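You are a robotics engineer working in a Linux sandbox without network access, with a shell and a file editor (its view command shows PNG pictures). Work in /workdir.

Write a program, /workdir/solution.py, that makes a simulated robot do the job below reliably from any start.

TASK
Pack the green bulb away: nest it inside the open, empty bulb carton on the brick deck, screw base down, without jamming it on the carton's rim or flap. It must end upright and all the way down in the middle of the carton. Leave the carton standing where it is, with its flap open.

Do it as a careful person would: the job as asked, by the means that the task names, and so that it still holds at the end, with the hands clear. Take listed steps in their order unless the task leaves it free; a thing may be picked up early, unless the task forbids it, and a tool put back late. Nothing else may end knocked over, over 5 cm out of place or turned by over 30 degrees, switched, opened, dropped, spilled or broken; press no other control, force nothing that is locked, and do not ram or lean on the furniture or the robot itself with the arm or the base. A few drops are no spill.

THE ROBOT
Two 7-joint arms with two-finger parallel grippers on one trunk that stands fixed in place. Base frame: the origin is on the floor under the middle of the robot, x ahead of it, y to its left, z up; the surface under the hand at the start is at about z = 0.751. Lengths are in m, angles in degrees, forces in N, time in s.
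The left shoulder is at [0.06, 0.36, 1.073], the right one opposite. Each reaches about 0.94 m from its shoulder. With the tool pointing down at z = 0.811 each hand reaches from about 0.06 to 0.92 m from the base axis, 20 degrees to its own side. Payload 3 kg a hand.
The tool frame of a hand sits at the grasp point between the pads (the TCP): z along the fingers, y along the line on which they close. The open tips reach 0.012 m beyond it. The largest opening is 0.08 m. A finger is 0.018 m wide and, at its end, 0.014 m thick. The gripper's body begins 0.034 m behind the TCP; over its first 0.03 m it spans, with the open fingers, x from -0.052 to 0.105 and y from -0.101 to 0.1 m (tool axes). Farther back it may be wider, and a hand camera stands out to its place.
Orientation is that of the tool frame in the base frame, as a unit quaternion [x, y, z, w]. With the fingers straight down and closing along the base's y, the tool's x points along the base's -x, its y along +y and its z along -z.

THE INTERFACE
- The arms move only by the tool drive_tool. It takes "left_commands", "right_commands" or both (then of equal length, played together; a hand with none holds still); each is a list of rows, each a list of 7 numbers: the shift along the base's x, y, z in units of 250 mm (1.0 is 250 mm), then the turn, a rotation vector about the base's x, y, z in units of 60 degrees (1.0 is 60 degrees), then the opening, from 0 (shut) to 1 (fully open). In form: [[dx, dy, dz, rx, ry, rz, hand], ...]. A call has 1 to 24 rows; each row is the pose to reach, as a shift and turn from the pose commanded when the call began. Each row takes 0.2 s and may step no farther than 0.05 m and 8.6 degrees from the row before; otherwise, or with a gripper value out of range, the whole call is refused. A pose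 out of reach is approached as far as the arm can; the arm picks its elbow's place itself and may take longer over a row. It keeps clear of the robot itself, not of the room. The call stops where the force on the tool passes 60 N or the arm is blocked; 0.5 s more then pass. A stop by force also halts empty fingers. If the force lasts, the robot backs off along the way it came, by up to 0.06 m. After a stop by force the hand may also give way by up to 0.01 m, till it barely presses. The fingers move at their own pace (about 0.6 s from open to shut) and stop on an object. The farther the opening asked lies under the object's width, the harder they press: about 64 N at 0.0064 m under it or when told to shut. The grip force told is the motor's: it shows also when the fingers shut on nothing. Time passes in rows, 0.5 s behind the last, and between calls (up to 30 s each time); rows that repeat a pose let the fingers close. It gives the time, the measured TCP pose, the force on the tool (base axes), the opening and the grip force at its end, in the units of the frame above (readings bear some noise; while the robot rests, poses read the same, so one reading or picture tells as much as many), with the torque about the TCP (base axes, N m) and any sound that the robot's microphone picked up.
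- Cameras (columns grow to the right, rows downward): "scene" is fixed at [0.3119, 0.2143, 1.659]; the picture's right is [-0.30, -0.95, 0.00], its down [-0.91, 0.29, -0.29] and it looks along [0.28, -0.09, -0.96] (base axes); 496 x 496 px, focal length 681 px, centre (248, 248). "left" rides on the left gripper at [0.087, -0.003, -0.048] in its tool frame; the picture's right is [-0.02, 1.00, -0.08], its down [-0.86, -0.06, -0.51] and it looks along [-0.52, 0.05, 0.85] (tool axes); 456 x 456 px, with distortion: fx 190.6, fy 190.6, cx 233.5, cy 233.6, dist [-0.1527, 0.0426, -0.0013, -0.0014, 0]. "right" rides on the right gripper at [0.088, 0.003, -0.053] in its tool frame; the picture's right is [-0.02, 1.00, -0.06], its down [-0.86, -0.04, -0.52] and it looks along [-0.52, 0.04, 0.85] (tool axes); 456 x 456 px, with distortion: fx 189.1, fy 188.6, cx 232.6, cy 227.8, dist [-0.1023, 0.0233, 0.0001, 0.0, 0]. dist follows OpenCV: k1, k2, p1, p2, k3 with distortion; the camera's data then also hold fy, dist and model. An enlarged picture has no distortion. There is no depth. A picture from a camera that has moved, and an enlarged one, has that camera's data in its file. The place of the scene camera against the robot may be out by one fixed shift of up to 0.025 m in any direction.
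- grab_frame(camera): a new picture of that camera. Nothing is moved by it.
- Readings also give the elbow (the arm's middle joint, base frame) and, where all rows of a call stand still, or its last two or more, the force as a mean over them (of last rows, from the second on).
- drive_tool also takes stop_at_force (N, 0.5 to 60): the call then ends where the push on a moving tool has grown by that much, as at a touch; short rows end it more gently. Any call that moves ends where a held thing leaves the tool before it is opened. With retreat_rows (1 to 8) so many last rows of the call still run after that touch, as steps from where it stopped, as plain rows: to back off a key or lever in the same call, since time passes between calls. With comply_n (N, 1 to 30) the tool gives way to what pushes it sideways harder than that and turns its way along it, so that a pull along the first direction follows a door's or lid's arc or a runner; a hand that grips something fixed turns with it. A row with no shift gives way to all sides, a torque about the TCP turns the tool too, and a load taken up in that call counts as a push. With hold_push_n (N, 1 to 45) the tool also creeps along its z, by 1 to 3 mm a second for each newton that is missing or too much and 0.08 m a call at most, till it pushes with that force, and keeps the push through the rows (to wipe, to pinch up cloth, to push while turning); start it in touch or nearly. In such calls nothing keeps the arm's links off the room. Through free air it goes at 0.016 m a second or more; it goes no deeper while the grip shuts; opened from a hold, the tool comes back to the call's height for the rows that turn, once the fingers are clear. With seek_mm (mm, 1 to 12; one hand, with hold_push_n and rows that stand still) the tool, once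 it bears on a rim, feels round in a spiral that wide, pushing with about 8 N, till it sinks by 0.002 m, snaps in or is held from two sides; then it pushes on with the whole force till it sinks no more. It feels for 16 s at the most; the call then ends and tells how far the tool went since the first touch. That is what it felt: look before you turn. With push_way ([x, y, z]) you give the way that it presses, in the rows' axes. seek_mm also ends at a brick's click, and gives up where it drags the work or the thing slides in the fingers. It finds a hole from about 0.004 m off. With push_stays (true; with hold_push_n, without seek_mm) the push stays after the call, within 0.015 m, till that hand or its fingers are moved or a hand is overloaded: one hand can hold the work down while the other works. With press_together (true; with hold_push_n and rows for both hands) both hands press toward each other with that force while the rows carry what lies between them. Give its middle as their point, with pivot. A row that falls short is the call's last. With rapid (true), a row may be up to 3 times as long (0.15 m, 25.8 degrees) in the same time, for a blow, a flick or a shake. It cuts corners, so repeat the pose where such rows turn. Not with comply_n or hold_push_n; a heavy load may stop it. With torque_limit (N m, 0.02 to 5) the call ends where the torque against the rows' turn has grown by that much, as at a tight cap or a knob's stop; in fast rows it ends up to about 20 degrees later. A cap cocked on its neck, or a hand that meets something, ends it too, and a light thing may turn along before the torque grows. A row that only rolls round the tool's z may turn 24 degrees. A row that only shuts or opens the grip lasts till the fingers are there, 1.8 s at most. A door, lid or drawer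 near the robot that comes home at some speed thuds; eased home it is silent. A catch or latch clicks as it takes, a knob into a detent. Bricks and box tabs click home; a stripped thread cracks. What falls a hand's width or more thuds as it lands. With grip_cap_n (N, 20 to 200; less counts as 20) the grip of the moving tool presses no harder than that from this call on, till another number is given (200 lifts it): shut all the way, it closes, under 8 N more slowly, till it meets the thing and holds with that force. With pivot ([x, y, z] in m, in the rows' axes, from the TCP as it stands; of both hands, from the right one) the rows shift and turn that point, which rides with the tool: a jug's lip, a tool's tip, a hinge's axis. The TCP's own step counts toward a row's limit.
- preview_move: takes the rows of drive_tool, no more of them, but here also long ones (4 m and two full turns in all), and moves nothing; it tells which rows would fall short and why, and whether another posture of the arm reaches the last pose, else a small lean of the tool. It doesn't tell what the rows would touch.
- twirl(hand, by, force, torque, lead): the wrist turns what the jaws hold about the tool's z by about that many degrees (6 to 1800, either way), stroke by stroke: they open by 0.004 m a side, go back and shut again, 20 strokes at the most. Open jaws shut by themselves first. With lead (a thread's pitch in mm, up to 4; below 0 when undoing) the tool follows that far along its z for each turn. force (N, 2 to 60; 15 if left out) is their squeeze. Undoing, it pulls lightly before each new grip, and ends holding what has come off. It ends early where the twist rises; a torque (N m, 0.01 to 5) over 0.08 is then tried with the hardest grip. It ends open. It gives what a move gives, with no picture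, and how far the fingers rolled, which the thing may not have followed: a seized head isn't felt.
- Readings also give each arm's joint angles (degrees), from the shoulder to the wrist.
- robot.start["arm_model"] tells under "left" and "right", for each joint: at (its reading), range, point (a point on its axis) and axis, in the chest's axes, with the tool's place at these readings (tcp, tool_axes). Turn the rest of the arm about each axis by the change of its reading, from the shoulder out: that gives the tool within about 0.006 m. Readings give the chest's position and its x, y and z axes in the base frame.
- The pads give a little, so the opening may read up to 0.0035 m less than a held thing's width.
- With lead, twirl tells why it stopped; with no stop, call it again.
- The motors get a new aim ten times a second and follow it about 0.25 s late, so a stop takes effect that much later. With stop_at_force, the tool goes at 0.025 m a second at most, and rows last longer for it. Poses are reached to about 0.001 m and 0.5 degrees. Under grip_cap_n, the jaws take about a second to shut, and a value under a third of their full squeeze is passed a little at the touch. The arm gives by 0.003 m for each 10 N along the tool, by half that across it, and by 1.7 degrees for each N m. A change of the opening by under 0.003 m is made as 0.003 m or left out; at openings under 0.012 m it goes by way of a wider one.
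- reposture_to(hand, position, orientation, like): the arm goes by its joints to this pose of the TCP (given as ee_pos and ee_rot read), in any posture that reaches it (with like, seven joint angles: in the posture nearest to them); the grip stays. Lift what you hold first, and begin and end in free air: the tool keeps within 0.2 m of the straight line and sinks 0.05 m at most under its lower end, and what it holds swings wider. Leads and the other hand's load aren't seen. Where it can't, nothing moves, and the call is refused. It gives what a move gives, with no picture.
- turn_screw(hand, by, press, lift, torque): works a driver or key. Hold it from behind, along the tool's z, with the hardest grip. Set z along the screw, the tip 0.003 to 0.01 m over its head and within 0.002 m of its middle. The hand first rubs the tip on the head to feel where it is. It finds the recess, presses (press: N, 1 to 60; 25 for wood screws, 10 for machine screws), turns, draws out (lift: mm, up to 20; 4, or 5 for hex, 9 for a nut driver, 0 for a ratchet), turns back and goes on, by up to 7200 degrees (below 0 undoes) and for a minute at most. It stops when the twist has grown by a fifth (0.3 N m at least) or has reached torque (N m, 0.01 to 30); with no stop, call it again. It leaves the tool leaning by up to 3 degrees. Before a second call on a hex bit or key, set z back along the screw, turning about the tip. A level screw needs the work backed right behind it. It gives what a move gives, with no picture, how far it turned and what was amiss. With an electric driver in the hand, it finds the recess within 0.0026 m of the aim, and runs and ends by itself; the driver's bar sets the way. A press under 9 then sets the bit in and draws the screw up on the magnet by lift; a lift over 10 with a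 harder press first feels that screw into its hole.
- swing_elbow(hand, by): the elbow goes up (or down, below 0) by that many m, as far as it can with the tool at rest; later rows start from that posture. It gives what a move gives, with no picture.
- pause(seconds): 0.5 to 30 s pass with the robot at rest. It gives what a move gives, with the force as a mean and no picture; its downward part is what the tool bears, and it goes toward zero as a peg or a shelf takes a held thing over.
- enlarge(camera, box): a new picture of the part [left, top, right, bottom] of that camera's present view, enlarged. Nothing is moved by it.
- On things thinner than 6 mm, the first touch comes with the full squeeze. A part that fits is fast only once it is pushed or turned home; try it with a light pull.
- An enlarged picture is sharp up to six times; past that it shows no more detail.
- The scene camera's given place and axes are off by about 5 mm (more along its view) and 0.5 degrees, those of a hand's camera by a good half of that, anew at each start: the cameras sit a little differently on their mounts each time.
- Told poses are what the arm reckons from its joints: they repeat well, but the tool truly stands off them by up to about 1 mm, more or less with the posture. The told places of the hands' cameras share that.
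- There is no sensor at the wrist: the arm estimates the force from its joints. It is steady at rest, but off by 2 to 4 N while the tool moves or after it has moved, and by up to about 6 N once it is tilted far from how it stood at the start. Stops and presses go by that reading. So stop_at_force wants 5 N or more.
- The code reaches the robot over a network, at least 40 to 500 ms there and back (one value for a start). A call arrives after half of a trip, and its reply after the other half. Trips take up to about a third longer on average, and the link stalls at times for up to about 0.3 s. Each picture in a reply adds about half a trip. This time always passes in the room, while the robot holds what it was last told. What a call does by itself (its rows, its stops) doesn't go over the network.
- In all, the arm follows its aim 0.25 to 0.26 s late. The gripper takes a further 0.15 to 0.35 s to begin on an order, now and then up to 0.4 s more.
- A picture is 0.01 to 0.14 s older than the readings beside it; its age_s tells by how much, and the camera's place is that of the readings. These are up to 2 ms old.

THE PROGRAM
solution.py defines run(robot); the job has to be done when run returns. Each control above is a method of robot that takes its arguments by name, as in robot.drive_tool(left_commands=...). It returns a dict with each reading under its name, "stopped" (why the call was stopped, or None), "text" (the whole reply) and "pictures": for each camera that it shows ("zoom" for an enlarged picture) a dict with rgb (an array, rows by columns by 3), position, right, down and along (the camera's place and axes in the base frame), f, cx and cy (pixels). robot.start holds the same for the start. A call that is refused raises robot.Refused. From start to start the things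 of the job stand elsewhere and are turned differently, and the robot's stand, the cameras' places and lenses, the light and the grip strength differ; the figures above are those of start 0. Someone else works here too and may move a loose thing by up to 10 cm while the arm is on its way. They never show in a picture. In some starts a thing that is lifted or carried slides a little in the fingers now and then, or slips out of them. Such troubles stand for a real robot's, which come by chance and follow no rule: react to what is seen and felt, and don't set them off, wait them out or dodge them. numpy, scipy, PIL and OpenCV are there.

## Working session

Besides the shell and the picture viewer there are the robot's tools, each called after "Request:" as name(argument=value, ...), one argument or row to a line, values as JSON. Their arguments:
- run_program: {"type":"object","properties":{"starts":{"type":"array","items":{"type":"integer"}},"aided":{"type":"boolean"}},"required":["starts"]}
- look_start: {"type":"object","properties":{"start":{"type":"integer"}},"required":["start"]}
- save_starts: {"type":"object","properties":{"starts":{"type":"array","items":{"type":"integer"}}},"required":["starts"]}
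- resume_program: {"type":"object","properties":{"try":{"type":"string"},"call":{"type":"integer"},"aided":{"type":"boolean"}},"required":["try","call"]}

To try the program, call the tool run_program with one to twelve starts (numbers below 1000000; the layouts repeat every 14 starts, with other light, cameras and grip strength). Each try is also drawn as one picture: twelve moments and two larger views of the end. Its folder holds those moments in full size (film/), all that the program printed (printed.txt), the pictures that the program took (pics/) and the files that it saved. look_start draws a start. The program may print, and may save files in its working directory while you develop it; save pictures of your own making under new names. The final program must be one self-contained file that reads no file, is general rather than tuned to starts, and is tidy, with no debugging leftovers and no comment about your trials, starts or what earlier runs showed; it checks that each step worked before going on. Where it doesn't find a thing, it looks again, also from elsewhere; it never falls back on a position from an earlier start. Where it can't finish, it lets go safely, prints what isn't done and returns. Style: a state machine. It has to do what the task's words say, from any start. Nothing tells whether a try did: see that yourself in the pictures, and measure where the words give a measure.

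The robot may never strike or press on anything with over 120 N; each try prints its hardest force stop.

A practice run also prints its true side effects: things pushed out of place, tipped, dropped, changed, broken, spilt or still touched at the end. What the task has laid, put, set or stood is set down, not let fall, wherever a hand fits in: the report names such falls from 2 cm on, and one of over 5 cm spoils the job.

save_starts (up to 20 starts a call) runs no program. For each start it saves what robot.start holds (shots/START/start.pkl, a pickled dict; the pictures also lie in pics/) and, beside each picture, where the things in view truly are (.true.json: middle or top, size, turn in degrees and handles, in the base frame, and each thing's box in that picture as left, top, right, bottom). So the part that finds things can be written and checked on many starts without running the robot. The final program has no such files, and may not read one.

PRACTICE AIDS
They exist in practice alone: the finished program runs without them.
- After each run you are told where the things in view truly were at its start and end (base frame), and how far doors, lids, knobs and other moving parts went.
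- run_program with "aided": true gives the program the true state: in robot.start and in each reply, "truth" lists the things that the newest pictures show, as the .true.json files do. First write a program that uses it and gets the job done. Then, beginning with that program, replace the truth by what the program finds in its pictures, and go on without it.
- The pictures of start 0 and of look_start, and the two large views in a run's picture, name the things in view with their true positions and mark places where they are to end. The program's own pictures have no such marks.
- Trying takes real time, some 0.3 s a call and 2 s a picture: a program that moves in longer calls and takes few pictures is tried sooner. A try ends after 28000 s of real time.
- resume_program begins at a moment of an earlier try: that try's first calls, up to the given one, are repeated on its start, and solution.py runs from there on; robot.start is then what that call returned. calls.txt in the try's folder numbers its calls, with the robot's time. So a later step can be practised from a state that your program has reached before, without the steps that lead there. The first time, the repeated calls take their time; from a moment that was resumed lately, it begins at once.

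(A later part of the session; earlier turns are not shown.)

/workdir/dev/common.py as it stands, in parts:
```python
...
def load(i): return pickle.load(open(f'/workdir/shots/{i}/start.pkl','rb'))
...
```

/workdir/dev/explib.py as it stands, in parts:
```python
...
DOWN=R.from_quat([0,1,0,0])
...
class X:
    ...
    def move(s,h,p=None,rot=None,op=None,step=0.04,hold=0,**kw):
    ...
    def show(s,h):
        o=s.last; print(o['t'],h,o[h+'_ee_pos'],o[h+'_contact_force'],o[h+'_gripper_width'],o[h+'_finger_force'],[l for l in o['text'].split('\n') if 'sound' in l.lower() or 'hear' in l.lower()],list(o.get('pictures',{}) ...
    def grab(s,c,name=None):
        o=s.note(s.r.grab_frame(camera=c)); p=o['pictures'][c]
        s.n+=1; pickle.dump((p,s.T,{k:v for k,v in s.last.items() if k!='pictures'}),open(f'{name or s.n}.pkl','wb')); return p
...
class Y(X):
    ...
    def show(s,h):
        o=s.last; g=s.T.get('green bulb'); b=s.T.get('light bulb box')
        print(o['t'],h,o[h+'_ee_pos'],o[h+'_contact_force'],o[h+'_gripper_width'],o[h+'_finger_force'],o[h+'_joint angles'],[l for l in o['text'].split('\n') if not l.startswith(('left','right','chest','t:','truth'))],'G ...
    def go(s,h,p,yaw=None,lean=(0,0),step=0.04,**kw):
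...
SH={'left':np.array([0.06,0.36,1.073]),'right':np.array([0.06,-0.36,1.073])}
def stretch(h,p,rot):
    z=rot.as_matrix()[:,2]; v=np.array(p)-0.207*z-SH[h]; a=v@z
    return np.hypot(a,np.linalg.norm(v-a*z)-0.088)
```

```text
79.4 right [0.6823, -0.1625, 0.8779] [-0.9, -1.5, 1.4] 0.0593 0.1 [15.2, 31.7, 2.6, 103.3, -2.0, 45.3, -10.5] [] G [0.638, -0.188, 0.731] rel [ -44.3  -25.5 -146.9] 0 -173.0 B [0.638, -0.188, 0.733] -61.0
79.4 right [0.6823, -0.1625, 0.8779] [-0.9, -1.5, 1.4] 0.0593 0.1 [15.2, 31.7, 2.6, 103.3, -2.0, 45.3, -10.5] [] G [0.638, -0.188, 0.731] rel [ -44.3  -25.5 -146.9] 0 -173.0 B [0.638, -0.188, 0.733] -61.0

start 10: the program ran to its end; ended at 44 s after 61 calls; force stops 0; side effects: none; picture: runs/003_start10/film.png
truly, at the start (base frame, m): green bulb middle [0.612, -0.02, 0.801], turned -47.0 degrees; light bulb box middle [0.733, -0.054, 0.805], turned 4.0 degrees; red bulb middle [0.715, -0.323, 0.801], turned -93.0 degrees; bulb box lid middle [0.729, 0.004, 0.876], turned to 150.0 degrees (shut 0.0, open 150.0); test clamp lid middle [0.703, 0.368, 0.786], turned to -0.0 degrees (shut 0.0, open 100.0); blackened bulb middle [0.713, 0.47, 0.838], turned -93.0 degrees
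truly, at the end (base frame, m): green bulb middle [0.73, -0.048, 0.803], turned 46.0 degrees; light bulb box middle [0.732, -0.051, 0.805], turned 4.0 degrees; bulb box lid middle [0.728, 0.007, 0.876], turned to 150.0 degrees (shut 0.0, open 150.0); taped-off cord end middle [0.92, -0.129, 0.754], turned -40.0 degrees; red bulb middle [0.715, -0.323, 0.801], turned -93.0 degrees; long red wire middle [1.051, -0.081, 0.762]; thin blue wire middle [1.078, -0.024, 0.758]; blackened bulb middle [0.713, 0.47, 0.838], turned -93.0 degrees; test clamp lid middle [0.703, 0.368, 0.786], turned to -0.0 degrees (shut 0.0, open 100.0); bright blue wire middle [1.091, -0.022, 0.76]; pale red wire middle [1.088, -0.048, 0.757]; short blue wire middle [1.102, -0.042, 0.764]; breaker switch middle [0.716, 0.629, 0.818], turned to -28.0 degrees (shut -28.0, open 28.0); looped blue wire middle [1.111, -0.083, 0.753]
truly, parts that move: bulb box lid turns from 0 (shut) to 150 (open) degrees: 150 at the start, 150 to 150 on the way, 150 at the end; test clamp lid turns from 0 (shut) to 100 (open) degrees: -0 at the start, -0 to -0 on the way, -0 at the end; breaker switch turns from -28 (shut) to 28 (open) degrees: -28 at the start, -28 to -28 on the way, -28 at the end
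04.6, -5.4, 44.6, 31.8] [] G [0.612, -0.02, 0.801] rel [ -0.3  -0.5 -77.8] 0 -47.0 B [0.733, -0.054, 0.805] 4.0
24.5 right [0.6114, -0.0202, 0.8289] [0.1, -0.1, -0.2] 0.0799 0.2 [25.1, 36.3, 7.0, 104.3, -6.5, 40.1, 33.1] [] G [0.612, -0.02, 0.801] rel [  0.6   0.2 -27.9] 0 -47.0 B [0.733, -0.054, 0.805] 4.0
27.5 right [0.6114, -0.0201, 0.8288] [0.3, -0.4, -0.2] 0.0529 26.5 [25.1, 36.3, 7.0, 104.3, -6.5, 40.1, 33.1] [] G [0.612, -0.02, 0.801] rel [  0.6   0.1 -27.8] 0 -47.0 B [0.733, -0.054, 0.805] 4.0
28.9 right [0.6126, -0.0198, 0.8531] [-0.3, -1.4, -1.1] 0.0529 26.3 [24.9, 33.7, 7.3, 104.9, -6.1, 41.5, 32.8] [] G [0.613, -0.019, 0.825] rel [  0.4   0.8 -28.1] 1 -47.0 B [0.733, -0.054, 0.805] 4.0
30.6 right [0.612, -0.0201, 1.0003] [0.3, -0.8, -1.0] 0.0529 26.4 [23.8, 21.2, 8.8, 100.5, -3.8, 58.7, 30.8] [] G [0.612, -0.02, 0.973] rel [  0.    0.1 -27.3] 0 -46.0 B [0.733, -0.054, 0.805] 4.0
33.8 right [0.733, -0.0543, 1.0003] [0.7, 0.5, 0.2] 0.0524 24.1 [11.3, 40.6, 19.3, 71.3, -13.1, 70.4, -62.7] [] G [0.732, -0.054, 0.973] rel [ -1.    0.3 -27.3] 1 47.0 B [0.733, -0.054, 0.805] 4.0
35.3 right [0.7331, -0.0542, 0.9552] [-1.0, 0.3, -0.4] 0.0524 23.8 [11.2, 42.8, 18.8, 74.4, -14.0, 65.1, -63.1] [] G [0.732, -0.053, 0.928] rel [ -1.1   1.2 -27.2] 1 48.0 B [0.733, -0.054, 0.805] 4.0
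37.1 right [0.7325, -0.0537, 0.9094] [0.0, 0.1, -1.4] 0.0524 23.6 [11.6, 45.4, 18.0, 76.8, -15.0, 59.8, -61.8] [] G [0.732, -0.053, 0.882] rel [ -0.5   0.7 -27.4] 0 47.0 B [0.733, -0.054, 0.805] 4.0
39.5 right [0.733, -0.0537, 0.8741] [0.1, -1.7, -0.7] 0.0524 24.0 [11.6, 48.4, 17.6, 77.0, -15.2, 56.7, -61.9] [] G [0.732, -0.053, 0.846] rel [ -1.    0.7 -28.1] 1 47.0 B [0.733, -0.054, 0.805] 4.0
41.3 right [0.733, -0.0537, 0.8741] [0.1, -1.8, -0.6] 0.0583 0.1 [11.6, 48.4, 17.6, 77.0, -15.2, 56.7, -61.9] [] G [0.73, -0.048, 0.803] rel [ -3.    5.7 -71.1] 0 46.0 B [0.732, -0.051, 0.805] 4.0
42.5 right [0.7331, -0.0545, 0.9401] [-0.6, -2.2, -0.5] 0.0583 0.0 [11.3, 43.7, 18.6, 75.1, -14.2, 63.6, -63.0] [] G [0.73, -0.048, 0.803] rel [  -3.1    6.5 -137.1] 0 46.0 B [0.732, -0.051, 0.805] 4.0
43.5 right [0.7294, -0.0026, 0.9549] [0.1, -0.2, -0.5] 0.0583 0.0 [16.4, 47.7, 18.6, 65.8, -14.6, 68.9, -59.3] [] G [0.73, -0.048, 0.803] rel [   0.6  -45.4 -151.9] 0 46.0 B [0.732, -0.051, 0.805] 4.0
43.5 right [0.7294, -0.0026, 0.9549] [0.1, -0.2, -0.5] 0.0583 0.0 [16.4, 47.7, 18.6, 65.8, -14.6, 68.9, -59.3] [] G [0.73, -0.048, 0.803] rel [   0.6  -45.4 -151.9] 0 46.0 B [0.732, -0.051, 0.805] 4.0

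start 11: the program ran to its end; ended at 44 s after 61 calls; force stops 0; side effects: none; picture: runs/003_start11/film.png
truly, at the start (base frame, m): green bulb middle [0.678, 0.1, 0.757], turned -1.0 degrees; light bulb box middle [0.728, 0.205, 0.76], turned -73.0 degrees; test clamp lid middle [0.653, 0.486, 0.742], turned to -0.0 degrees (shut 0.0, open 100.0); blackened bulb middle [0.659, 0.593, 0.791], turned -91.0 degrees; red bulb middle [0.659, -0.093, 0.757], turned -91.0 degrees; bulb box lid middle [0.786, 0.222, 0.829], turned to 150.0 degrees (shut 0.0, open 150.0)
truly, at the end (base frame, m): green bulb middle [0.727, 0.204, 0.759], turned -38.0 degrees; light bulb box middle [0.728, 0.205, 0.76], turned -73.0 degrees; bulb box lid middle [0.786, 0.222, 0.829], turned to 150.0 degrees (shut 0.0, open 150.0); test clamp lid middle [0.653, 0.486, 0.742], turned to -0.0 degrees (shut 0.0, open 100.0); taped-off cord end middle [0.904, -0.03, 0.712], turned 34.0 degrees; red bulb middle [0.659, -0.093, 0.757], turned -91.0 degrees; thin blue wire middle [1.059, 0.091, 0.717]; bright blue wire middle [1.073, 0.094, 0.718]; long red wire middle [1.043, 0.027, 0.72]; short blue wire middle [1.084, 0.071, 0.722]; pale red wire middle [1.086, 0.077, 0.716]; white lamp holder middle [1.145, 0.238, 0.734], turned -92.0 degrees; lighter key middle [1.134, 0.185, 0.713], slid to -0.0 (shut 0.0, open 0.004); black sign panel offcut middle [0.977, 0.542, 0.709], turned -91.0 degrees; looped blue wire middle [1.095, 0.032, 0.711]; ribbed cream lamp holder middle [1.13, 0.09, 0.727], turned 161.0 degrees
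truly, parts that move: test clamp lid turns from 0 (shut) to 100 (open) degrees: -0 at the start, -0 to -0 on the way, -0 at the end; bulb box lid turns from 0 (shut) to 150 (open) degrees: 150 at the start, 150 to 150 on the way, 150 at the end; lighter key slides from 0 (shut) to 4 (open) mm: -0 at the start, -0 to -0 on the way, -0 at the end
 0.0993, 0.8335] [0.2, 0.8, 0.3] 0.08 0.0 [23.4, 38.8, -0.6, 98.7, 0.4, 42.2, 74.9] [] G [0.678, 0.1, 0.757] rel [ -0.7   0.7 -76.5] 0 -1.0 B [0.728, 0.205, 0.76] -73.0
26.9 left [0.6774, 0.1006, 0.7821] [-0.8, -1.1, -0.5] 0.08 0.0 [23.5, 44.6, -0.8, 97.2, 0.8, 38.5, 75.5] [] G [0.678, 0.1, 0.757] rel [  0.6  -0.6 -25.1] 0 -1.0 B [0.728, 0.205, 0.76] -73.0
29.6 left [0.6774, 0.1006, 0.7822] [-0.8, -1.2, -0.5] 0.0562 27.2 [23.5, 44.5, -0.8, 97.3, 0.8, 38.5, 75.5] [] G [0.677, 0.1, 0.757] rel [ -0.4  -0.6 -25.2] 0 -1.0 B [0.728, 0.205, 0.76] -73.0
31.1 left [0.6784, 0.0997, 0.8068] [0.4, -0.6, -0.8] 0.0562 26.3 [23.6, 41.7, -0.8, 98.3, 0.7, 39.9, 75.1] [] G [0.678, 0.099, 0.781] rel [ -0.4  -0.7 -25.8] 0 -2.0 B [0.728, 0.205, 0.76] -73.0
32.8 left [0.6777, 0.1004, 0.9538] [-0.8, 1.0, -1.1] 0.0562 27.8 [23.6, 27.9, -1.0, 97.2, 1.1, 55.0, 75.2] [] G [0.677, 0.1, 0.928] rel [ -0.7  -0.4 -25.8] 1 -1.0 B [0.728, 0.205, 0.76] -73.0
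34.4 left [0.7281, 0.2038, 0.9527] [-0.5, -1.1, -1.2] 0.0562 26.9 [11.3, 30.6, 2.2, 93.1, -1.6, 56.0, 31.2] [] G [0.728, 0.204, 0.927] rel [ -0.1   0.2 -25.7] 0 -37.0 B [0.728, 0.205, 0.76] -73.0
35.8 left [0.7284, 0.2057, 0.9077] [-1.1, 0.1, -0.4] 0.0562 27.1 [11.0, 34.2, 2.3, 94.0, -1.3, 51.9, 30.4] [] G [0.728, 0.205, 0.882] rel [ -0.4  -0.7 -25.7] 1 -38.0 B [0.728, 0.205, 0.76] -73.0
37.7 left [0.7279, 0.2052, 0.8631] [-0.8, -0.5, -0.9] 0.0562 26.8 [11.5, 38.0, 1.8, 95.0, -1.8, 46.7, 31.4] [] G [0.728, 0.205, 0.838] rel [  0.1  -0.2 -25.1] 0 -37.0 B [0.728, 0.205, 0.76] -73.0
40.0 left [0.7282, 0.2048, 0.8273] [-0.6, 1.4, 1.2] 0.0562 26.8 [11.4, 41.9, 1.9, 94.2, -1.8, 44.1, 30.8] [] G [0.727, 0.204, 0.802] rel [ -1.2  -0.8 -25.3] 0 -38.0 B [0.728, 0.205, 0.76] -73.0
41.9 left [0.7281, 0.2048, 0.8271] [-0.6, 1.2, 1.9] 0.0621 0.0 [11.4, 41.9, 1.9, 94.2, -1.8, 44.1, 30.8] [] G [0.727, 0.204, 0.759] rel [ -1.1  -0.8 -68.1] 0 -38.0 B [0.728, 0.205, 0.76] -73.0
42.9 left [0.728, 0.2051, 0.8928] [0.2, -1.2, -0.9] 0.0621 0.1 [11.4, 35.5, 1.9, 94.4, -1.4, 50.4, 31.1] [] G [0.727, 0.204, 0.759] rel [  -1.    -1.1 -133.8] 0 -38.0 B [0.728, 0.205, 0.76] -73.0
43.9 left [0.7769, 0.2196, 0.9089] [-1.4, -1.5, 0.8] 0.0621 0.0 [9.8, 42.2, 1.6, 80.2, -1.1, 57.4, 28.8] [] G [0.727, 0.204, 0.759] rel [ -49.9  -15.6 -149.9] 0 -38.0 B [0.728, 0.205, 0.76] -73.0
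43.9 left [0.7769, 0.2196, 0.9089] [-1.4, -1.5, 0.8] 0.0621 0.0 [9.8, 42.2, 1.6, 80.2, -1.1, 57.4, 28.8] [] G [0.727, 0.204, 0.759] rel [ -49.9  -15.6 -149.9] 0 -38.0 B [0.728, 0.205, 0.76] -73.0

start 12: the program ran to its end; ended at 62 s after 62 calls; force stops 0; side effects: none; picture: runs/003_start12/film.png
truly, at the start (base frame, m): green bulb middle [0.773, -0.175, 0.809], turned 80.0 degrees; light bulb box middle [0.655, 0.064, 0.813], turned -59.0 degrees; bulb box lid middle [0.712, 0.098, 0.888], turned to 150.0 degrees (shut 0.0, open 150.0); red bulb middle [0.675, -0.36, 0.809], turned -93.0 degrees
truly, at the end (base frame, m): green bulb middle [0.653, 0.064, 0.811], turned 79.0 degrees; light bulb box middle [0.655, 0.064, 0.813], turned -59.0 degrees; bulb box lid middle [0.712, 0.098, 0.888], turned to 150.0 degrees (shut 0.0, open 150.0); taped-off cord end middle [0.958, -0.016, 0.76], turned 99.0 degrees; blackened bulb middle [0.705, 0.652, 0.847], turned -93.0 degrees; test clamp lid middle [0.695, 0.534, 0.794], turned to -0.0 degrees (shut 0.0, open 100.0)
truly, parts that move: bulb box lid turns from 0 (shut) to 150 (open) degrees: 150 at the start, 150 to 150 on the way, 150 at the end; test clamp lid turns from 0 (shut) to 100 (open) degrees: -0 at the start, -0 to -0 on the way, -0 at the end
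3, 0.8875] [0.2, 0.4, 2.2] 0.08 0.1 [11.6, 45.3, 4.1, 78.1, -3.6, 56.6, -14.7] [] G [0.773, -0.175, 0.809] rel [  0.    0.3 -78.5] 0 80.0 B [0.655, 0.064, 0.813] -59.0
37.6 right [0.7733, -0.1755, 0.8375] [-0.3, 1.7, 2.5] 0.08 0.0 [11.4, 49.7, 4.1, 78.3, -3.6, 51.9, -14.9] [] G [0.773, -0.175, 0.809] rel [ -0.3   0.5 -28.5] 0 80.0 B [0.655, 0.064, 0.813] -59.0
40.9 right [0.7731, -0.1755, 0.8375] [0.0, 2.0, 2.1] 0.0608 26.7 [11.4, 49.7, 4.1, 78.3, -3.5, 51.9, -14.8] [] G [0.773, -0.175, 0.809] rel [ -0.1   0.5 -28.5] 0 80.0 B [0.655, 0.064, 0.813] -59.0
42.9 right [0.7731, -0.1751, 0.8618] [1.2, 2.6, 0.3] 0.0608 26.5 [11.6, 47.7, 4.0, 77.8, -3.7, 54.9, -14.6] [] G [0.773, -0.174, 0.834] rel [ -0.1   1.1 -27.8] 1 80.0 B [0.655, 0.064, 0.813] -59.0
44.9 right [0.7721, -0.1749, 1.0095] [0.9, -0.5, 0.9] 0.0608 26.9 [11.4, 37.8, 4.6, 72.6, -3.1, 69.5, -14.9] [] G [0.772, -0.174, 0.981] rel [ -0.1   0.9 -28.5] 1 80.0 B [0.655, 0.064, 0.813] -59.0
47.8 right [0.6557, 0.0637, 1.0103] [0.5, 1.9, 1.6] 0.0608 27.1 [29.2, 36.8, 8.9, 74.4, -6.0, 69.1, 7.5] [] G [0.655, 0.064, 0.982] rel [ -0.7   0.3 -28.3] 1 80.0 B [0.655, 0.064, 0.813] -59.0
50.3 right [0.655, 0.0646, 0.9653] [1.4, 1.4, 0.9] 0.0608 27.1 [28.8, 39.0, 9.0, 77.6, -5.7, 63.8, 7.4] [] G [0.654, 0.065, 0.937] rel [ -1.    0.4 -28.3] 0 80.0 B [0.655, 0.064, 0.813] -59.0
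52.8 right [0.655, 0.064, 0.9207] [1.6, -0.1, 0.6] 0.0608 26.8 [29.4, 41.7, 8.3, 79.7, -7.0, 59.0, 8.2] [] G [0.654, 0.064, 0.892] rel [ -1.    0.  -28.7] 1 80.0 B [0.655, 0.064, 0.813] -59.0
56.0 right [0.6546, 0.0636, 0.8833] [0.7, 1.1, 0.7] 0.0608 26.8 [29.1, 44.6, 8.3, 80.4, -6.8, 55.5, 8.0] [] G [0.654, 0.064, 0.855] rel [ -0.6   0.4 -28.3] 0 80.0 B [0.655, 0.064, 0.813] -59.0
58.6 right [0.6546, 0.0637, 0.8836] [0.9, 1.0, 0.8] 0.0669 0.1 [29.1, 44.6, 8.3, 80.4, -6.8, 55.5, 8.0] [] G [0.653, 0.064, 0.811] rel [ -1.6   0.3 -72.6] 0 79.0 B [0.655, 0.064, 0.813] -59.0
59.8 right [0.6553, 0.0644, 0.9501] [1.0, 0.0, 0.7] 0.0669 0.1 [29.0, 40.2, 8.8, 77.7, -6.2, 63.0, 7.7] [] G [0.653, 0.064, 0.811] rel [  -2.3   -0.4 -139.1] 0 79.0 B [0.655, 0.064, 0.813] -59.0
60.9 right [0.6961, 0.088, 0.9669] [1.4, 0.4, 1.8] 0.0669 0.1 [30.3, 49.5, 8.3, 59.6, -6.9, 69.4, 6.5] [] G [0.653, 0.064, 0.811] rel [ -43.1  -24.  -155.9] 0 79.0 B [0.655, 0.064, 0.813] -59.0
60.9 right [0.6961, 0.088, 0.9669] [1.4, 0.4, 1.8] 0.0669 0.1 [30.3, 49.5, 8.3, 59.6, -6.9, 69.4, 6.5] [] G [0.653, 0.064, 0.811] rel [ -43.1  -24.  -155.9] 0 79.0 B [0.655, 0.064, 0.813] -59.0
```

```bash
cd /workdir; grep -h "preview\|fall short\|reach" runs/003_start1/printed.txt | cut -c1-900
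cat >> dev/explib.py <<'E'
import builtins
def print(*a):
    with open('log.txt','a') as f: builtins.print(*a,file=f)
def geo(x):
    g=x.T['green bulb']; b=x.T['light bulb box']; l=x.T['bulb box lid']
    G=np.array(g['centre']); G[2]=g['foot_top_z'][1]-g['size'][2]*30/106; B=np.array(b['centre']); B[2]=b['foot_top_z'][1]
    v=np.array(l['pivot'])-B; fl=np.degrees(np.arctan2(v[1],v[0])); fl=b['yaw']+90*round((fl-b['yaw'])/90)
    return G,B,fl
def wrap(h,yaw,P):
    az=np.degrees(np.arctan2(*(P-SH[h])[1::-1])); mid=az-(45 if h=='left' else -45)
    return mid+np.clip((yaw-mid+180)%360-180,-150,150)
def short(s,h):
    o=s.last; g=s.T.get('green bulb'); b=s.T.get('light bulb box'); r=s.T.get('red bulb',{})
    print(o['t'],o[h+'_ee_pos'],o[h+'_gripper_width'],o[h+'_finger_force'],[l for l in o['text'].split('\n') if not l.startswith(('left','right','chest','t:','truth'))],'G',g['centre'],'rel',R.from_quat(o[h+'_ee_rot']).inv().apply((np.array(g['centre'])-o[h+'_ee_pos'])*1000).round(1),g['tilt'],g['yaw'],'B',b['centre'][:2],b['yaw'],'R',r.get('centre'))
np.set_printoptions(suppress=True)
E
cat dev/explib.py > solution.py; cat >> solution.py <<'E'
Y.show=short
def run(robot):
    x=Y(robot)
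    G,B,fl=geo(x)
    h=min(SH,key=lambda h:max(stretch(h,G,DOWN),stretch(h,B,DOWN))); sg=1 if h=='left' else -1; o='left' if h=='right' else 'right'
    x.go(o,[0.42,-sg*0.55,B[2]+0.25],0)
    for dz in (0.2,0.14,0.1,0.055,0.055):
        G,B,fl=geo(x)
        F=B+0.04*np.array([np.cos(np.radians(fl)),np.sin(np.radians(fl)),0])
        yg=wrap(h,np.degrees(np.arctan2(*(F-G)[1::-1])),G) if np.linalg.norm((F-G)[:2])<0.22 else wrap(h,fl,B)*0.8
        x.go(h,G+[0,0,dz],yg)
    G,B,fl=geo(x)
    x.go(h,G+[0,0,0.008],step=0.01)
    x.move(h,op=0,hold=3,grip_cap_n=30)
    x.go(h,G+[0,0,0.03],step=0.01)
    x.go(h,G+[0,0,0.1],step=0.025)
    x.go(h,[G[0],G[1],B[2]+0.14],step=0.025)
    G2,B,fl=geo(x); yb=wrap(h,fl,B)
    x.go(h,B+[0,0,0.14],yb,step=0.025)
    if x.last[h+'_gripper_width']<0.04:
        print('LOST'); x.grab('scene'); x.move(h,op=1,hold=10); x.grab('scene'); x.grab(h,'lost'); x.show(h); return
    G2,B,fl=geo(x); yb=wrap(h,fl,B)
    x.go(h,B+[0,0,0.095],yb,step=0.02)
    x.go(h,B+[0,0,0.05],step=0.01)
    x.go(h,B+[0,0,0.0135],step=0.005,stop_at_force=6)
    x.move(h,op=(x.last[h+'_gripper_width']+0.006)/0.08,hold=3)
    x.go(h,B+[0,0,0.08])
E
```

```text
{'stopped': None, 'text': 'right hand would fall short: row 2 (row 2: the arm is stretched; short by 0.4 m and 0.0 degrees; no clear posture reaches the last pose from here)', 'right hand would fall short': 'row 2 (row 2: the arm is stretched; short by 0.4 m and 0.0 degrees; no clear posture reaches the last pose from here)', 'pictures': {}}
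```

Request:
run_program(
  starts=[13,14,15,16,17,18,19,20,21,22,23,24],
  aided=true,
)

```text
start 13: the program ran to its end; ended at 34 s after 17 calls; force stops 0; side effects: none; picture: runs/004_start13/film.png
truly, at the start (base frame, m): green bulb middle [0.666, -0.336, 0.756], turned 77.0 degrees; light bulb box middle [0.714, -0.099, 0.76], turned -111.0 degrees; bulb box lid middle [0.768, -0.12, 0.829], turned to 150.0 degrees (shut 0.0, open 150.0); red bulb middle [0.629, -0.482, 0.756], turned -96.0 degrees
truly, at the end (base frame, m): green bulb middle [0.714, -0.097, 0.758], turned 73.0 degrees; light bulb box middle [0.715, -0.099, 0.76], turned -111.0 degrees; bulb box lid middle [0.768, -0.12, 0.829], turned to 150.0 degrees (shut 0.0, open 150.0); taped-off cord end middle [0.919, -0.165, 0.711], turned -113.0 degrees; long red wire middle [1.029, -0.14, 0.718]; thin blue wire middle [1.054, -0.082, 0.716]; bright blue wire middle [1.069, -0.08, 0.717]; short blue wire end middle [1.006, -0.297, 0.709], turned -44.0 degrees; short blue wire middle [1.077, -0.101, 0.721]; pale red wire middle [1.079, -0.097, 0.715]; red bulb middle [0.629, -0.482, 0.756], turned -96.0 degrees; looped blue wire middle [1.083, -0.141, 0.71]; blackened bulb middle [0.718, 0.429, 0.792], turned -96.0 degrees; taped brown cord middle [1.071, -0.244, 0.712]; looped red wire middle [1.114, -0.112, 0.722]; ribbed cream lamp holder middle [1.122, -0.089, 0.725], turned 157.0 degrees
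truly, parts that move: bulb box lid turns from 0 (shut) to 150 (open) degrees: 150 at the start, 150 to 150 on the way, 150 at the end

start 14: the program ran to its end; ended at 29 s after 17 calls; force stops 0; side effects: none; picture: runs/004_start14/film.png
truly, at the start (base frame, m): green bulb middle [0.585, 0.119, 0.804], turned 22.0 degrees; light bulb box middle [0.59, 0.258, 0.808], turned -77.0 degrees; bulb box lid middle [0.655, 0.273, 0.882], turned to 150.0 degrees (shut 0.0, open 150.0); blackened bulb middle [0.709, 0.577, 0.841], turned -97.0 degrees; test clamp lid middle [0.69, 0.461, 0.788], turned to -0.0 degrees (shut 0.0, open 100.0); red bulb middle [0.635, -0.163, 0.804], turned -97.0 degrees
truly, at the end (base frame, m): green bulb middle [0.589, 0.26, 0.806], turned -35.0 degrees; light bulb box middle [0.59, 0.258, 0.808], turned -77.0 degrees; bulb box lid middle [0.655, 0.273, 0.882], turned to 150.0 degrees (shut 0.0, open 150.0); test clamp lid middle [0.69, 0.461, 0.788], turned to -0.0 degrees (shut 0.0, open 100.0); blackened bulb middle [0.709, 0.577, 0.841], turned -97.0 degrees; red bulb middle [0.635, -0.163, 0.804], turned -97.0 degrees
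truly, parts that move: bulb box lid turns from 0 (shut) to 150 (open) degrees: 150 at the start, 150 to 150 on the way, 150 at the end; test clamp lid turns from 0 (shut) to 100 (open) degrees: -0 at the start, -0 to -0 on the way, -0 at the end

start 15: the program ran to its end; ended at 38 s after 18 calls; force stops 0; side effects: none; picture: runs/004_start15/film.png
truly, at the start (base frame, m): green bulb middle [0.743, -0.281, 0.827], turned -45.0 degrees; light bulb box middle [0.643, 0.127, 0.831], turned 169.0 degrees; bulb box lid middle [0.63, 0.062, 0.906], turned to 150.0 degrees (shut 0.0, open 150.0); red bulb middle [0.717, -0.383, 0.827], turned -85.0 degrees
truly, at the end (base frame, m): green bulb middle [0.641, 0.131, 0.829], turned 7.0 degrees; light bulb box middle [0.642, 0.128, 0.831], turned 169.0 degrees; bulb box lid middle [0.63, 0.063, 0.906], turned to 150.0 degrees (shut 0.0, open 150.0); blackened bulb middle [0.61, 0.695, 0.865], turned -85.0 degrees; taped-off cord end middle [0.953, 0.048, 0.778], turned 26.0 degrees; test clamp lid middle [0.615, 0.577, 0.811], turned to -0.0 degrees (shut 0.0, open 100.0)
truly, parts that move: bulb box lid turns from 0 (shut) to 150 (open) degrees: 150 at the start, 150 to 150 on the way, 150 at the end; test clamp lid turns from 0 (shut) to 100 (open) degrees: -0 at the start, -0 to -0 on the way, -0 at the end

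start 16: the program ran to its end; ended at 29 s after 17 calls; force stops 0; side effects: none; picture: runs/004_start16/film.png
truly, at the start (base frame, m): green bulb middle [0.628, 0.079, 0.822], turned -76.0 degrees; light bulb box middle [0.7, 0.253, 0.826], turned -19.0 degrees; bulb box lid middle [0.721, 0.314, 0.9], turned to 150.0 degrees (shut 0.0, open 150.0); red bulb middle [0.677, -0.206, 0.822], turned -84.0 degrees; test clamp lid middle [0.567, 0.61, 0.807], turned to -0.0 degrees (shut 0.0, open 100.0); blackened bulb middle [0.559, 0.725, 0.86], turned -84.0 degrees
truly, at the end (base frame, m): green bulb middle [0.7, 0.252, 0.824], turned -62.0 degrees; light bulb box middle [0.7, 0.253, 0.826], turned -19.0 degrees; bulb box lid middle [0.721, 0.314, 0.9], turned to 150.0 degrees (shut 0.0, open 150.0); taped-off cord end middle [0.931, 0.124, 0.774], turned -118.0 degrees; long red wire middle [1.046, 0.173, 0.782]; thin blue wire middle [1.056, 0.245, 0.778]; test clamp lid middle [0.567, 0.61, 0.807], turned to -0.0 degrees (shut 0.0, open 100.0); bright blue wire middle [1.078, 0.25, 0.78]; short blue wire middle [1.087, 0.229, 0.784]; pale red wire middle [1.089, 0.236, 0.778]; looped blue wire middle [1.102, 0.187, 0.773]
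truly, parts that move: bulb box lid turns from 0 (shut) to 150 (open) degrees: 150 at the start, 150 to 150 on the way, 150 at the end; test clamp lid turns from 0 (shut) to 100 (open) degrees: -0 at the start, -0 to -0 on the way, -0 at the end

start 17: the program ran to its end; ended at 29 s after 17 calls; force stops 0; side effects: none; picture: runs/004_start17/film.png
truly, at the start (base frame, m): green bulb middle [0.719, -0.047, 0.894], turned 7.0 degrees; light bulb box middle [0.767, 0.165, 0.898], turned -106.0 degrees; red bulb middle [0.652, -0.204, 0.894], turned -88.0 degrees; bulb box lid middle [0.83, 0.146, 0.978], turned to 150.0 degrees (shut 0.0, open 150.0)
truly, at the end (base frame, m): green bulb middle [0.768, 0.164, 0.896], turned -76.0 degrees; light bulb box middle [0.767, 0.165, 0.898], turned -106.0 degrees; bulb box lid middle [0.83, 0.146, 0.978], turned to 150.0 degrees (shut 0.0, open 150.0); taped-off cord end middle [0.982, 0.04, 0.841], turned -79.0 degrees; long red wire middle [1.116, 0.111, 0.85]; red bulb middle [0.652, -0.204, 0.894], turned -88.0 degrees; thin blue wire middle [1.138, 0.179, 0.845]; pale red wire middle [1.151, 0.151, 0.845]; bright blue wire middle [1.153, 0.182, 0.847]; short blue wire middle [1.166, 0.161, 0.852]
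truly, parts that move: bulb box lid turns from 0 (shut) to 150 (open) degrees: 150 at the start, 150 to 150 on the way, 150 at the end; test clamp lid turns from 0 (shut) to 100 (open) degrees: -0 at the start, -0 to -0 on the way, -0 at the end

start 18: the program ran to its end; ended at 31 s after 17 calls; force stops 0; side effects: none; picture: runs/004_start18/film.png
truly, at the start (base frame, m): green bulb middle [0.58, -0.178, 0.77], turned -12.0 degrees; light bulb box middle [0.741, 0.151, 0.774], turned -106.0 degrees; bulb box lid middle [0.796, 0.135, 0.844], turned to 150.0 degrees (shut 0.0, open 150.0); red bulb middle [0.639, -0.39, 0.77], turned -89.0 degrees; test clamp lid middle [0.608, 0.431, 0.756], turned to -0.0 degrees (shut 0.0, open 100.0); blackened bulb middle [0.61, 0.533, 0.806], turned -89.0 degrees
truly, at the end (base frame, m): green bulb middle [0.737, 0.147, 0.772], turned -10.0 degrees; light bulb box middle [0.738, 0.147, 0.774], turned -105.0 degrees; bulb box lid middle [0.794, 0.132, 0.844], turned to 150.0 degrees (shut 0.0, open 150.0); taped-off cord end middle [0.878, -0.039, 0.726], turned -116.0 degrees; thin blue wire middle [1.01, 0.069, 0.729]; long red wire middle [0.992, 0.008, 0.732]; bright blue wire middle [1.024, 0.072, 0.73]; test clamp lid middle [0.608, 0.431, 0.756], turned to -0.0 degrees (shut 0.0, open 100.0); short blue wire middle [1.035, 0.053, 0.734]; pale red wire middle [1.036, 0.057, 0.728]; looped blue wire middle [1.048, 0.015, 0.723]; white lamp holder middle [1.086, 0.212, 0.747], turned -90.0 degrees; ribbed cream lamp holder middle [1.078, 0.07, 0.738], turned 165.0 degrees; looped red wire middle [1.073, 0.047, 0.735]; red bulb middle [0.639, -0.39, 0.77], turned -89.0 degrees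; long blue wire middle [1.097, 0.085, 0.726]
truly, parts that move: bulb box lid turns from 0 (shut) to 150 (open) degrees: 150 at the start, 150 to 150 on the way, 150 at the end; test clamp lid turns from 0 (shut) to 100 (open) degrees: -0 at the start, -0 to -0 on the way, -0 at the end

start 19: the program ran to its end; ended at 33 s after 17 calls; force stops 0; side effects: none; picture: runs/004_start19/film.png
truly, at the start (base frame, m): green bulb middle [0.571, -0.112, 0.797], turned -173.0 degrees; light bulb box middle [0.682, -0.039, 0.801], turned -163.0 degrees; bulb box lid middle [0.702, -0.102, 0.874], turned to 150.0 degrees (shut 0.0, open 150.0); red bulb middle [0.699, -0.269, 0.797], turned -85.0 degrees
truly, at the end (base frame, m): green bulb middle [0.681, -0.04, 0.799], turned 93.0 degrees; light bulb box middle [0.681, -0.04, 0.801], turned -163.0 degrees; bulb box lid middle [0.701, -0.103, 0.874], turned to 150.0 degrees (shut 0.0, open 150.0); red bulb middle [0.699, -0.269, 0.797], turned -85.0 degrees; taped-off cord end middle [0.938, 0.048, 0.749], turned 137.0 degrees; blackened bulb middle [0.598, 0.672, 0.834], turned -85.0 degrees; test clamp lid middle [0.604, 0.555, 0.782], turned to -0.0 degrees (shut 0.0, open 100.0)
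truly, parts that move: bulb box lid turns from 0 (shut) to 150 (open) degrees: 150 at the start, 150 to 150 on the way, 150 at the end; test clamp lid turns from 0 (shut) to 100 (open) degrees: -0 at the start, -0 to -0 on the way, -0 at the end

start 20: the program ran to its end; ended at 32 s after 18 calls; force stops 0; side effects: none; picture: runs/004_start20/film.png
truly, at the start (base frame, m): green bulb middle [0.557, 0.126, 0.811], turned -175.0 degrees; light bulb box middle [0.632, -0.136, 0.815], turned 98.0 degrees; bulb box lid middle [0.568, -0.145, 0.888], turned to 150.0 degrees (shut 0.0, open 150.0); red bulb middle [0.549, -0.301, 0.811], turned -90.0 degrees
truly, at the end (base frame, m): green bulb middle [0.632, -0.133, 0.813], turned -136.0 degrees; light bulb box middle [0.632, -0.134, 0.815], turned 99.0 degrees; bulb box lid middle [0.568, -0.145, 0.888], turned to 150.0 degrees (shut 0.0, open 150.0); red bulb middle [0.549, -0.301, 0.811], turned -90.0 degrees; blackened bulb middle [0.639, 0.578, 0.848], turned -90.0 degrees; test clamp lid middle [0.635, 0.465, 0.795], turned to -0.0 degrees (shut 0.0, open 100.0); breaker switch middle [0.632, 0.754, 0.828], turned to -28.0 degrees (shut -28.0, open 28.0)
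truly, parts that move: bulb box lid turns from 0 (shut) to 150 (open) degrees: 150 at the start, 150 to 150 on the way, 150 at the end; test clamp lid turns from 0 (shut) to 100 (open) degrees: -0 at the start, -0 to -0 on the way, -0 at the end; breaker switch turns from -28 (shut) to 28 (open) degrees: -28 at the start, -28 to -28 on the way, -28 at the end

start 21: the program ran to its end; ended at 33 s after 18 calls; force stops 0; side effects: none; picture: runs/004_start21/film.png
truly, at the start (base frame, m): green bulb middle [0.563, -0.247, 0.693], turned 34.0 degrees; light bulb box middle [0.787, 0.139, 0.696], turned 53.0 degrees; bulb box lid middle [0.741, 0.175, 0.76], turned to 150.0 degrees (shut 0.0, open 150.0); red bulb middle [0.601, -0.397, 0.693], turned -96.0 degrees; test clamp lid middle [0.675, 0.416, 0.679], turned to -0.0 degrees (shut 0.0, open 100.0)
truly, at the end (base frame, m): green bulb middle [0.787, 0.14, 0.694], turned -9.0 degrees; light bulb box middle [0.787, 0.139, 0.696], turned 53.0 degrees; bulb box lid middle [0.741, 0.175, 0.76], turned to 150.0 degrees (shut 0.0, open 150.0); taped-off cord end middle [0.899, -0.08, 0.651], turned -128.0 degrees; thin blue wire middle [1.032, -0.001, 0.655]; test clamp lid middle [0.675, 0.416, 0.679], turned to -0.0 degrees (shut 0.0, open 100.0); bright blue wire middle [1.046, 0.0, 0.657]; long red wire middle [1.007, -0.06, 0.658]; short blue wire middle [1.054, -0.021, 0.66]; pale red wire middle [1.057, -0.017, 0.655]; white lamp holder middle [1.128, 0.133, 0.672], turned -97.0 degrees; red bulb middle [0.601, -0.397, 0.693], turned -96.0 degrees; looped blue wire middle [1.062, -0.06, 0.65]; ribbed cream lamp holder middle [1.101, -0.008, 0.665], turned 158.0 degrees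; looped red wire middle [1.092, -0.031, 0.662]; black sign panel offcut middle [0.993, 0.441, 0.648], turned -96.0 degrees
truly, parts that move: bulb box lid turns from 0 (shut) to 150 (open) degrees: 150 at the start, 150 to 150 on the way, 150 at the end; test clamp lid turns from 0 (shut) to 100 (open) degrees: -0 at the start, -0 to -0 on the way, -0 at the end

start 22: the program ran to its end; ended at 35 s after 17 calls; force stops 0; side effects: none; picture: runs/004_start22/film.png
truly, at the start (base frame, m): green bulb middle [0.685, -0.034, 0.838], turned -25.0 degrees; light bulb box middle [0.668, 0.064, 0.842], turned -91.0 degrees; bulb box lid middle [0.727, 0.063, 0.916], turned to 150.0 degrees (shut 0.0, open 150.0); test clamp lid middle [0.661, 0.393, 0.822], turned to -0.0 degrees (shut 0.0, open 100.0); blackened bulb middle [0.675, 0.499, 0.876], turned -96.0 degrees; red bulb middle [0.623, -0.184, 0.838], turned -96.0 degrees
truly, at the end (base frame, m): green bulb middle [0.67, 0.061, 0.84], turned -106.0 degrees; light bulb box middle [0.667, 0.064, 0.842], turned -91.0 degrees; bulb box lid middle [0.727, 0.063, 0.916], turned to 150.0 degrees (shut 0.0, open 150.0); red bulb middle [0.623, -0.184, 0.838], turned -96.0 degrees; test clamp lid middle [0.661, 0.393, 0.822], turned to -0.0 degrees (shut 0.0, open 100.0); long red wire middle [1.004, -0.083, 0.797]; thin blue wire middle [1.035, -0.029, 0.793]; bright blue wire middle [1.049, -0.028, 0.794]; short blue wire middle [1.059, -0.049, 0.799]; blackened bulb middle [0.675, 0.499, 0.876], turned -96.0 degrees
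truly, parts that move: bulb box lid turns from 0 (shut) to 150 (open) degrees: 150 at the start, 150 to 150 on the way, 150 at the end; test clamp lid turns from 0 (shut) to 100 (open) degrees: -0 at the start, -0 to -0 on the way, -0 at the end

start 23: the program ran to its end; ended at 29 s after 17 calls; force stops 0; side effects: none; picture: runs/004_start23/film.png
truly, at the start (base frame, m): green bulb middle [0.662, 0.017, 0.729], turned 85.0 degrees; light bulb box middle [0.638, -0.188, 0.733], turned -61.0 degrees; bulb box lid middle [0.689, -0.16, 0.798], turned to 150.0 degrees (shut 0.0, open 150.0); red bulb middle [0.665, -0.382, 0.729], turned -90.0 degrees
truly, at the end (base frame, m): green bulb middle [0.639, -0.188, 0.731], turned -173.0 degrees; light bulb box middle [0.638, -0.188, 0.733], turned -61.0 degrees; bulb box lid middle [0.689, -0.16, 0.798], turned to 150.0 degrees (shut 0.0, open 150.0); red bulb middle [0.665, -0.382, 0.729], turned -90.0 degrees; blackened bulb middle [0.655, 0.55, 0.763], turned -90.0 degrees; breaker switch middle [0.65, 0.708, 0.745], turned to -28.0 degrees (shut -28.0, open 28.0); white banner offcut middle [0.975, -0.379, 0.683], its own corners [[0.816, -0.106, 0.683], [1.041, -0.669, 0.683], [1.091, -0.65, 0.683], [0.986, -0.177, 0.685]], 100% lying open; test clamp lid middle [0.651, 0.448, 0.716], turned to -0.0 degrees (shut 0.0, open 100.0)
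truly, parts that move: bulb box lid turns from 0 (shut) to 150 (open) degrees: 150 at the start, 150 to 150 on the way, 150 at the end; breaker switch turns from -28 (shut) to 28 (open) degrees: -28 at the start, -28 to -28 on the way, -28 at the end; test clamp lid turns from 0 (shut) to 100 (open) degrees: -0 at the start, -0 to -0 on the way, -0 at the end

start 24: the program ran to its end; ended at 34 s after 17 calls; force stops 0; side effects: none; picture: runs/004_start24/film.png
truly, at the start (base frame, m): green bulb middle [0.612, -0.02, 0.801], turned -47.0 degrees; light bulb box middle [0.733, -0.054, 0.805], turned 4.0 degrees; red bulb middle [0.715, -0.323, 0.801], turned -93.0 degrees; bulb box lid middle [0.729, 0.004, 0.876], turned to 150.0 degrees (shut 0.0, open 150.0)
truly, at the end (base frame, m): green bulb middle [0.733, -0.053, 0.803], turned 47.0 degrees; light bulb box middle [0.733, -0.054, 0.805], turned 5.0 degrees; bulb box lid middle [0.729, 0.004, 0.876], turned to 150.0 degrees (shut 0.0, open 150.0); taped-off cord end middle [0.92, -0.129, 0.754], turned -46.0 degrees; red bulb middle [0.715, -0.323, 0.801], turned -93.0 degrees; long red wire middle [1.051, -0.081, 0.762]; thin blue wire middle [1.078, -0.024, 0.758]; pale red wire middle [1.088, -0.048, 0.757]; blackened bulb middle [0.713, 0.47, 0.838], turned -93.0 degrees; bright blue wire middle [1.091, -0.022, 0.76]; short blue wire middle [1.102, -0.042, 0.764]; looped blue wire middle [1.111, -0.083, 0.753]; breaker switch middle [0.716, 0.629, 0.818], turned to -28.0 degrees (shut -28.0, open 28.0); taped brown cord middle [1.102, -0.182, 0.754]; looped red wire middle [1.139, -0.051, 0.765]; ribbed cream lamp holder middle [1.146, -0.028, 0.768], turned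 161.0 degrees
truly, parts that move: bulb box lid turns from 0 (shut) to 150 (open) degrees: 150 at the start, 150 to 150 on the way, 150 at the end; breaker switch turns from -28 (shut) to 28 (open) degrees: -28 at the start, -28 to -28 on the way, -28 at the end; test clamp lid turns from 0 (shut) to 100 (open) degrees: -0 at the start, -0 to -0 on the way, -0 at the end
```

```bash
cd /workdir; python3 - <<'E'
import re
for i in range(13,25):
    L=open(f'runs/004_start{i}/log.txt').read().split('\n')[7:-2]
    o=[]
    for l in L:
        m=re.search(r'\] (\S+) (\S+) (\[.*\]) G.*rel \[(.*)\] (\d+)',l)
        if m: o.append('%.1f/%s/t%s%s'%(float(m[1])*1000,m[4].split()[2],m[5],m[3] if m[3]!='[]' else ''))
        else: o.append(l)
    print(i,' '.join(o))
E
cat > dev/mont.py <<'E'
import sys,pickle,cv2,numpy as np
def mont(ims,cols,size,out='/workdir/dev/v.png'):
    ims=[cv2.resize(i,(size,size),interpolation=cv2.INTER_AREA if i.shape[0]>size else cv2.INTER_CUBIC) for i in ims]
    while len(ims)%cols: ims.append(np.zeros_like(ims[0]))
    cv2.imwrite(out,np.vstack([np.hstack(ims[j:j+cols]) for j in range(0,len(ims),cols)]))
def pk(i,n,run='003'): return pickle.load(open(f'/workdir/runs/{run}_start{i}/{n}.pkl','rb'))
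E
cd dev; python3 -c "
from mont import *
mont([pk(i,n)[0]['rgb'][:,:,::-1] for i in (1,3,5,7,10) for n in 'survey_left box0 box1 box2 bulb1 bulb4 held1 held4'.split()],8,240)"
```

```text
13 53.3/29.8/t0 53.3/29.7/t0 53.3/29.8/t1 53.3/29.2/t0 53.3/29.6/t0 53.3/30.2/t0 53.3/29.4/t1 53.3/29.3/t0 59.3/69.5/t0
14 61.4/29.9/t0 61.4/30.9/t0 61.4/30./t0 61.4/30.7/t0 61.0/29.9/t1 61.0/29.9/t1 61.0/29.9/t1 61.0/29.6/t1 67.0/71.8/t0
15 61.6/30.9]/t169 61.6/30.9]/t169 61.2/31.2]/t169 61.2/30.7]/t169 60.5/31.4]/t169 60.5/31./t169 60.5/30.8]/t169 60.5/30.7]/t169 66.5/72.7]/t169
16 59.2/30.8/t0 59.2/31.2/t1 59.2/31.1/t0 59.2/30.6/t0 59.2/30.7/t0 59.2/31./t1 59.2/30.6/t0 59.2/30.8/t0 65.3/72.8/t0
17 61.3/33.4/t0 61.3/33.6/t0 61.3/33.4/t0 61.3/33.2/t0 61.3/33.1/t0 61.3/33./t0 61.3/33.1/t0 61.3/32.9/t0 67.2/79.1/t0
18 53.5/29.8/t0 53.5/29.9/t0 53.5/30.1/t1 53.5/30.4/t1 53.5/30.7/t2 53.5/30.2/t1 53.5/29.7/t2 53.5/30.2/t1 59.4/69.1/t0
19 61.0/31.1/t0 61.0/31.2/t1 59.9/28.4/t0 59.9/28.4/t1 59.9/28.2/t0 59.9/27.9/t0 59.9/27.8/t0 59.9/28.4/t0 65.9/70.4/t0
20 58.6/30.2]/t98 58.6/30.8]/t98 58.6/30.4]/t98 58.6/31./t98 58.6/30.2]/t98 58.0/31.4]/t98 58.0/31.3]/t98 58.0/31.4]/t98 64.0/71.4]/t99
21 53.1/27.4]/t53 53.1/27.1]/t53 53.1/27.7]/t53 53.1/27.9]/t53 53.1/27.5]/t53 53.1/27.2]/t53 53.1/27.7]/t53 53.1/27.4]/t53 59.2/64.3]/t53
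22 55.4/31.8/t0 55.4/31.2/t1 55.4/32.2/t1 55.0/31.2/t1 54.5/30.5/t2 54.5/31.2/t2 54.5/31.1/t1 54.5/31.1/t1 60.5/74.3/t1
23 53.2/28.5/t0 53.2/28.2/t1 53.2/27.5/t0 53.2/27.8/t0 53.2/27.7/t1 53.2/27.9/t0 53.2/28.3/t0 53.2/28.2/t0 59.2/65.2/t0
24 53.0/30.9]/t4 53.0/30.8]/t4 53.0/30.6]/t4 53.0/31.2]/t4 52.5/31.1]/t4 52.5/31.2]/t4 52.5/31./t4 52.5/30.6]/t4 58.5/70.3]/t5
```

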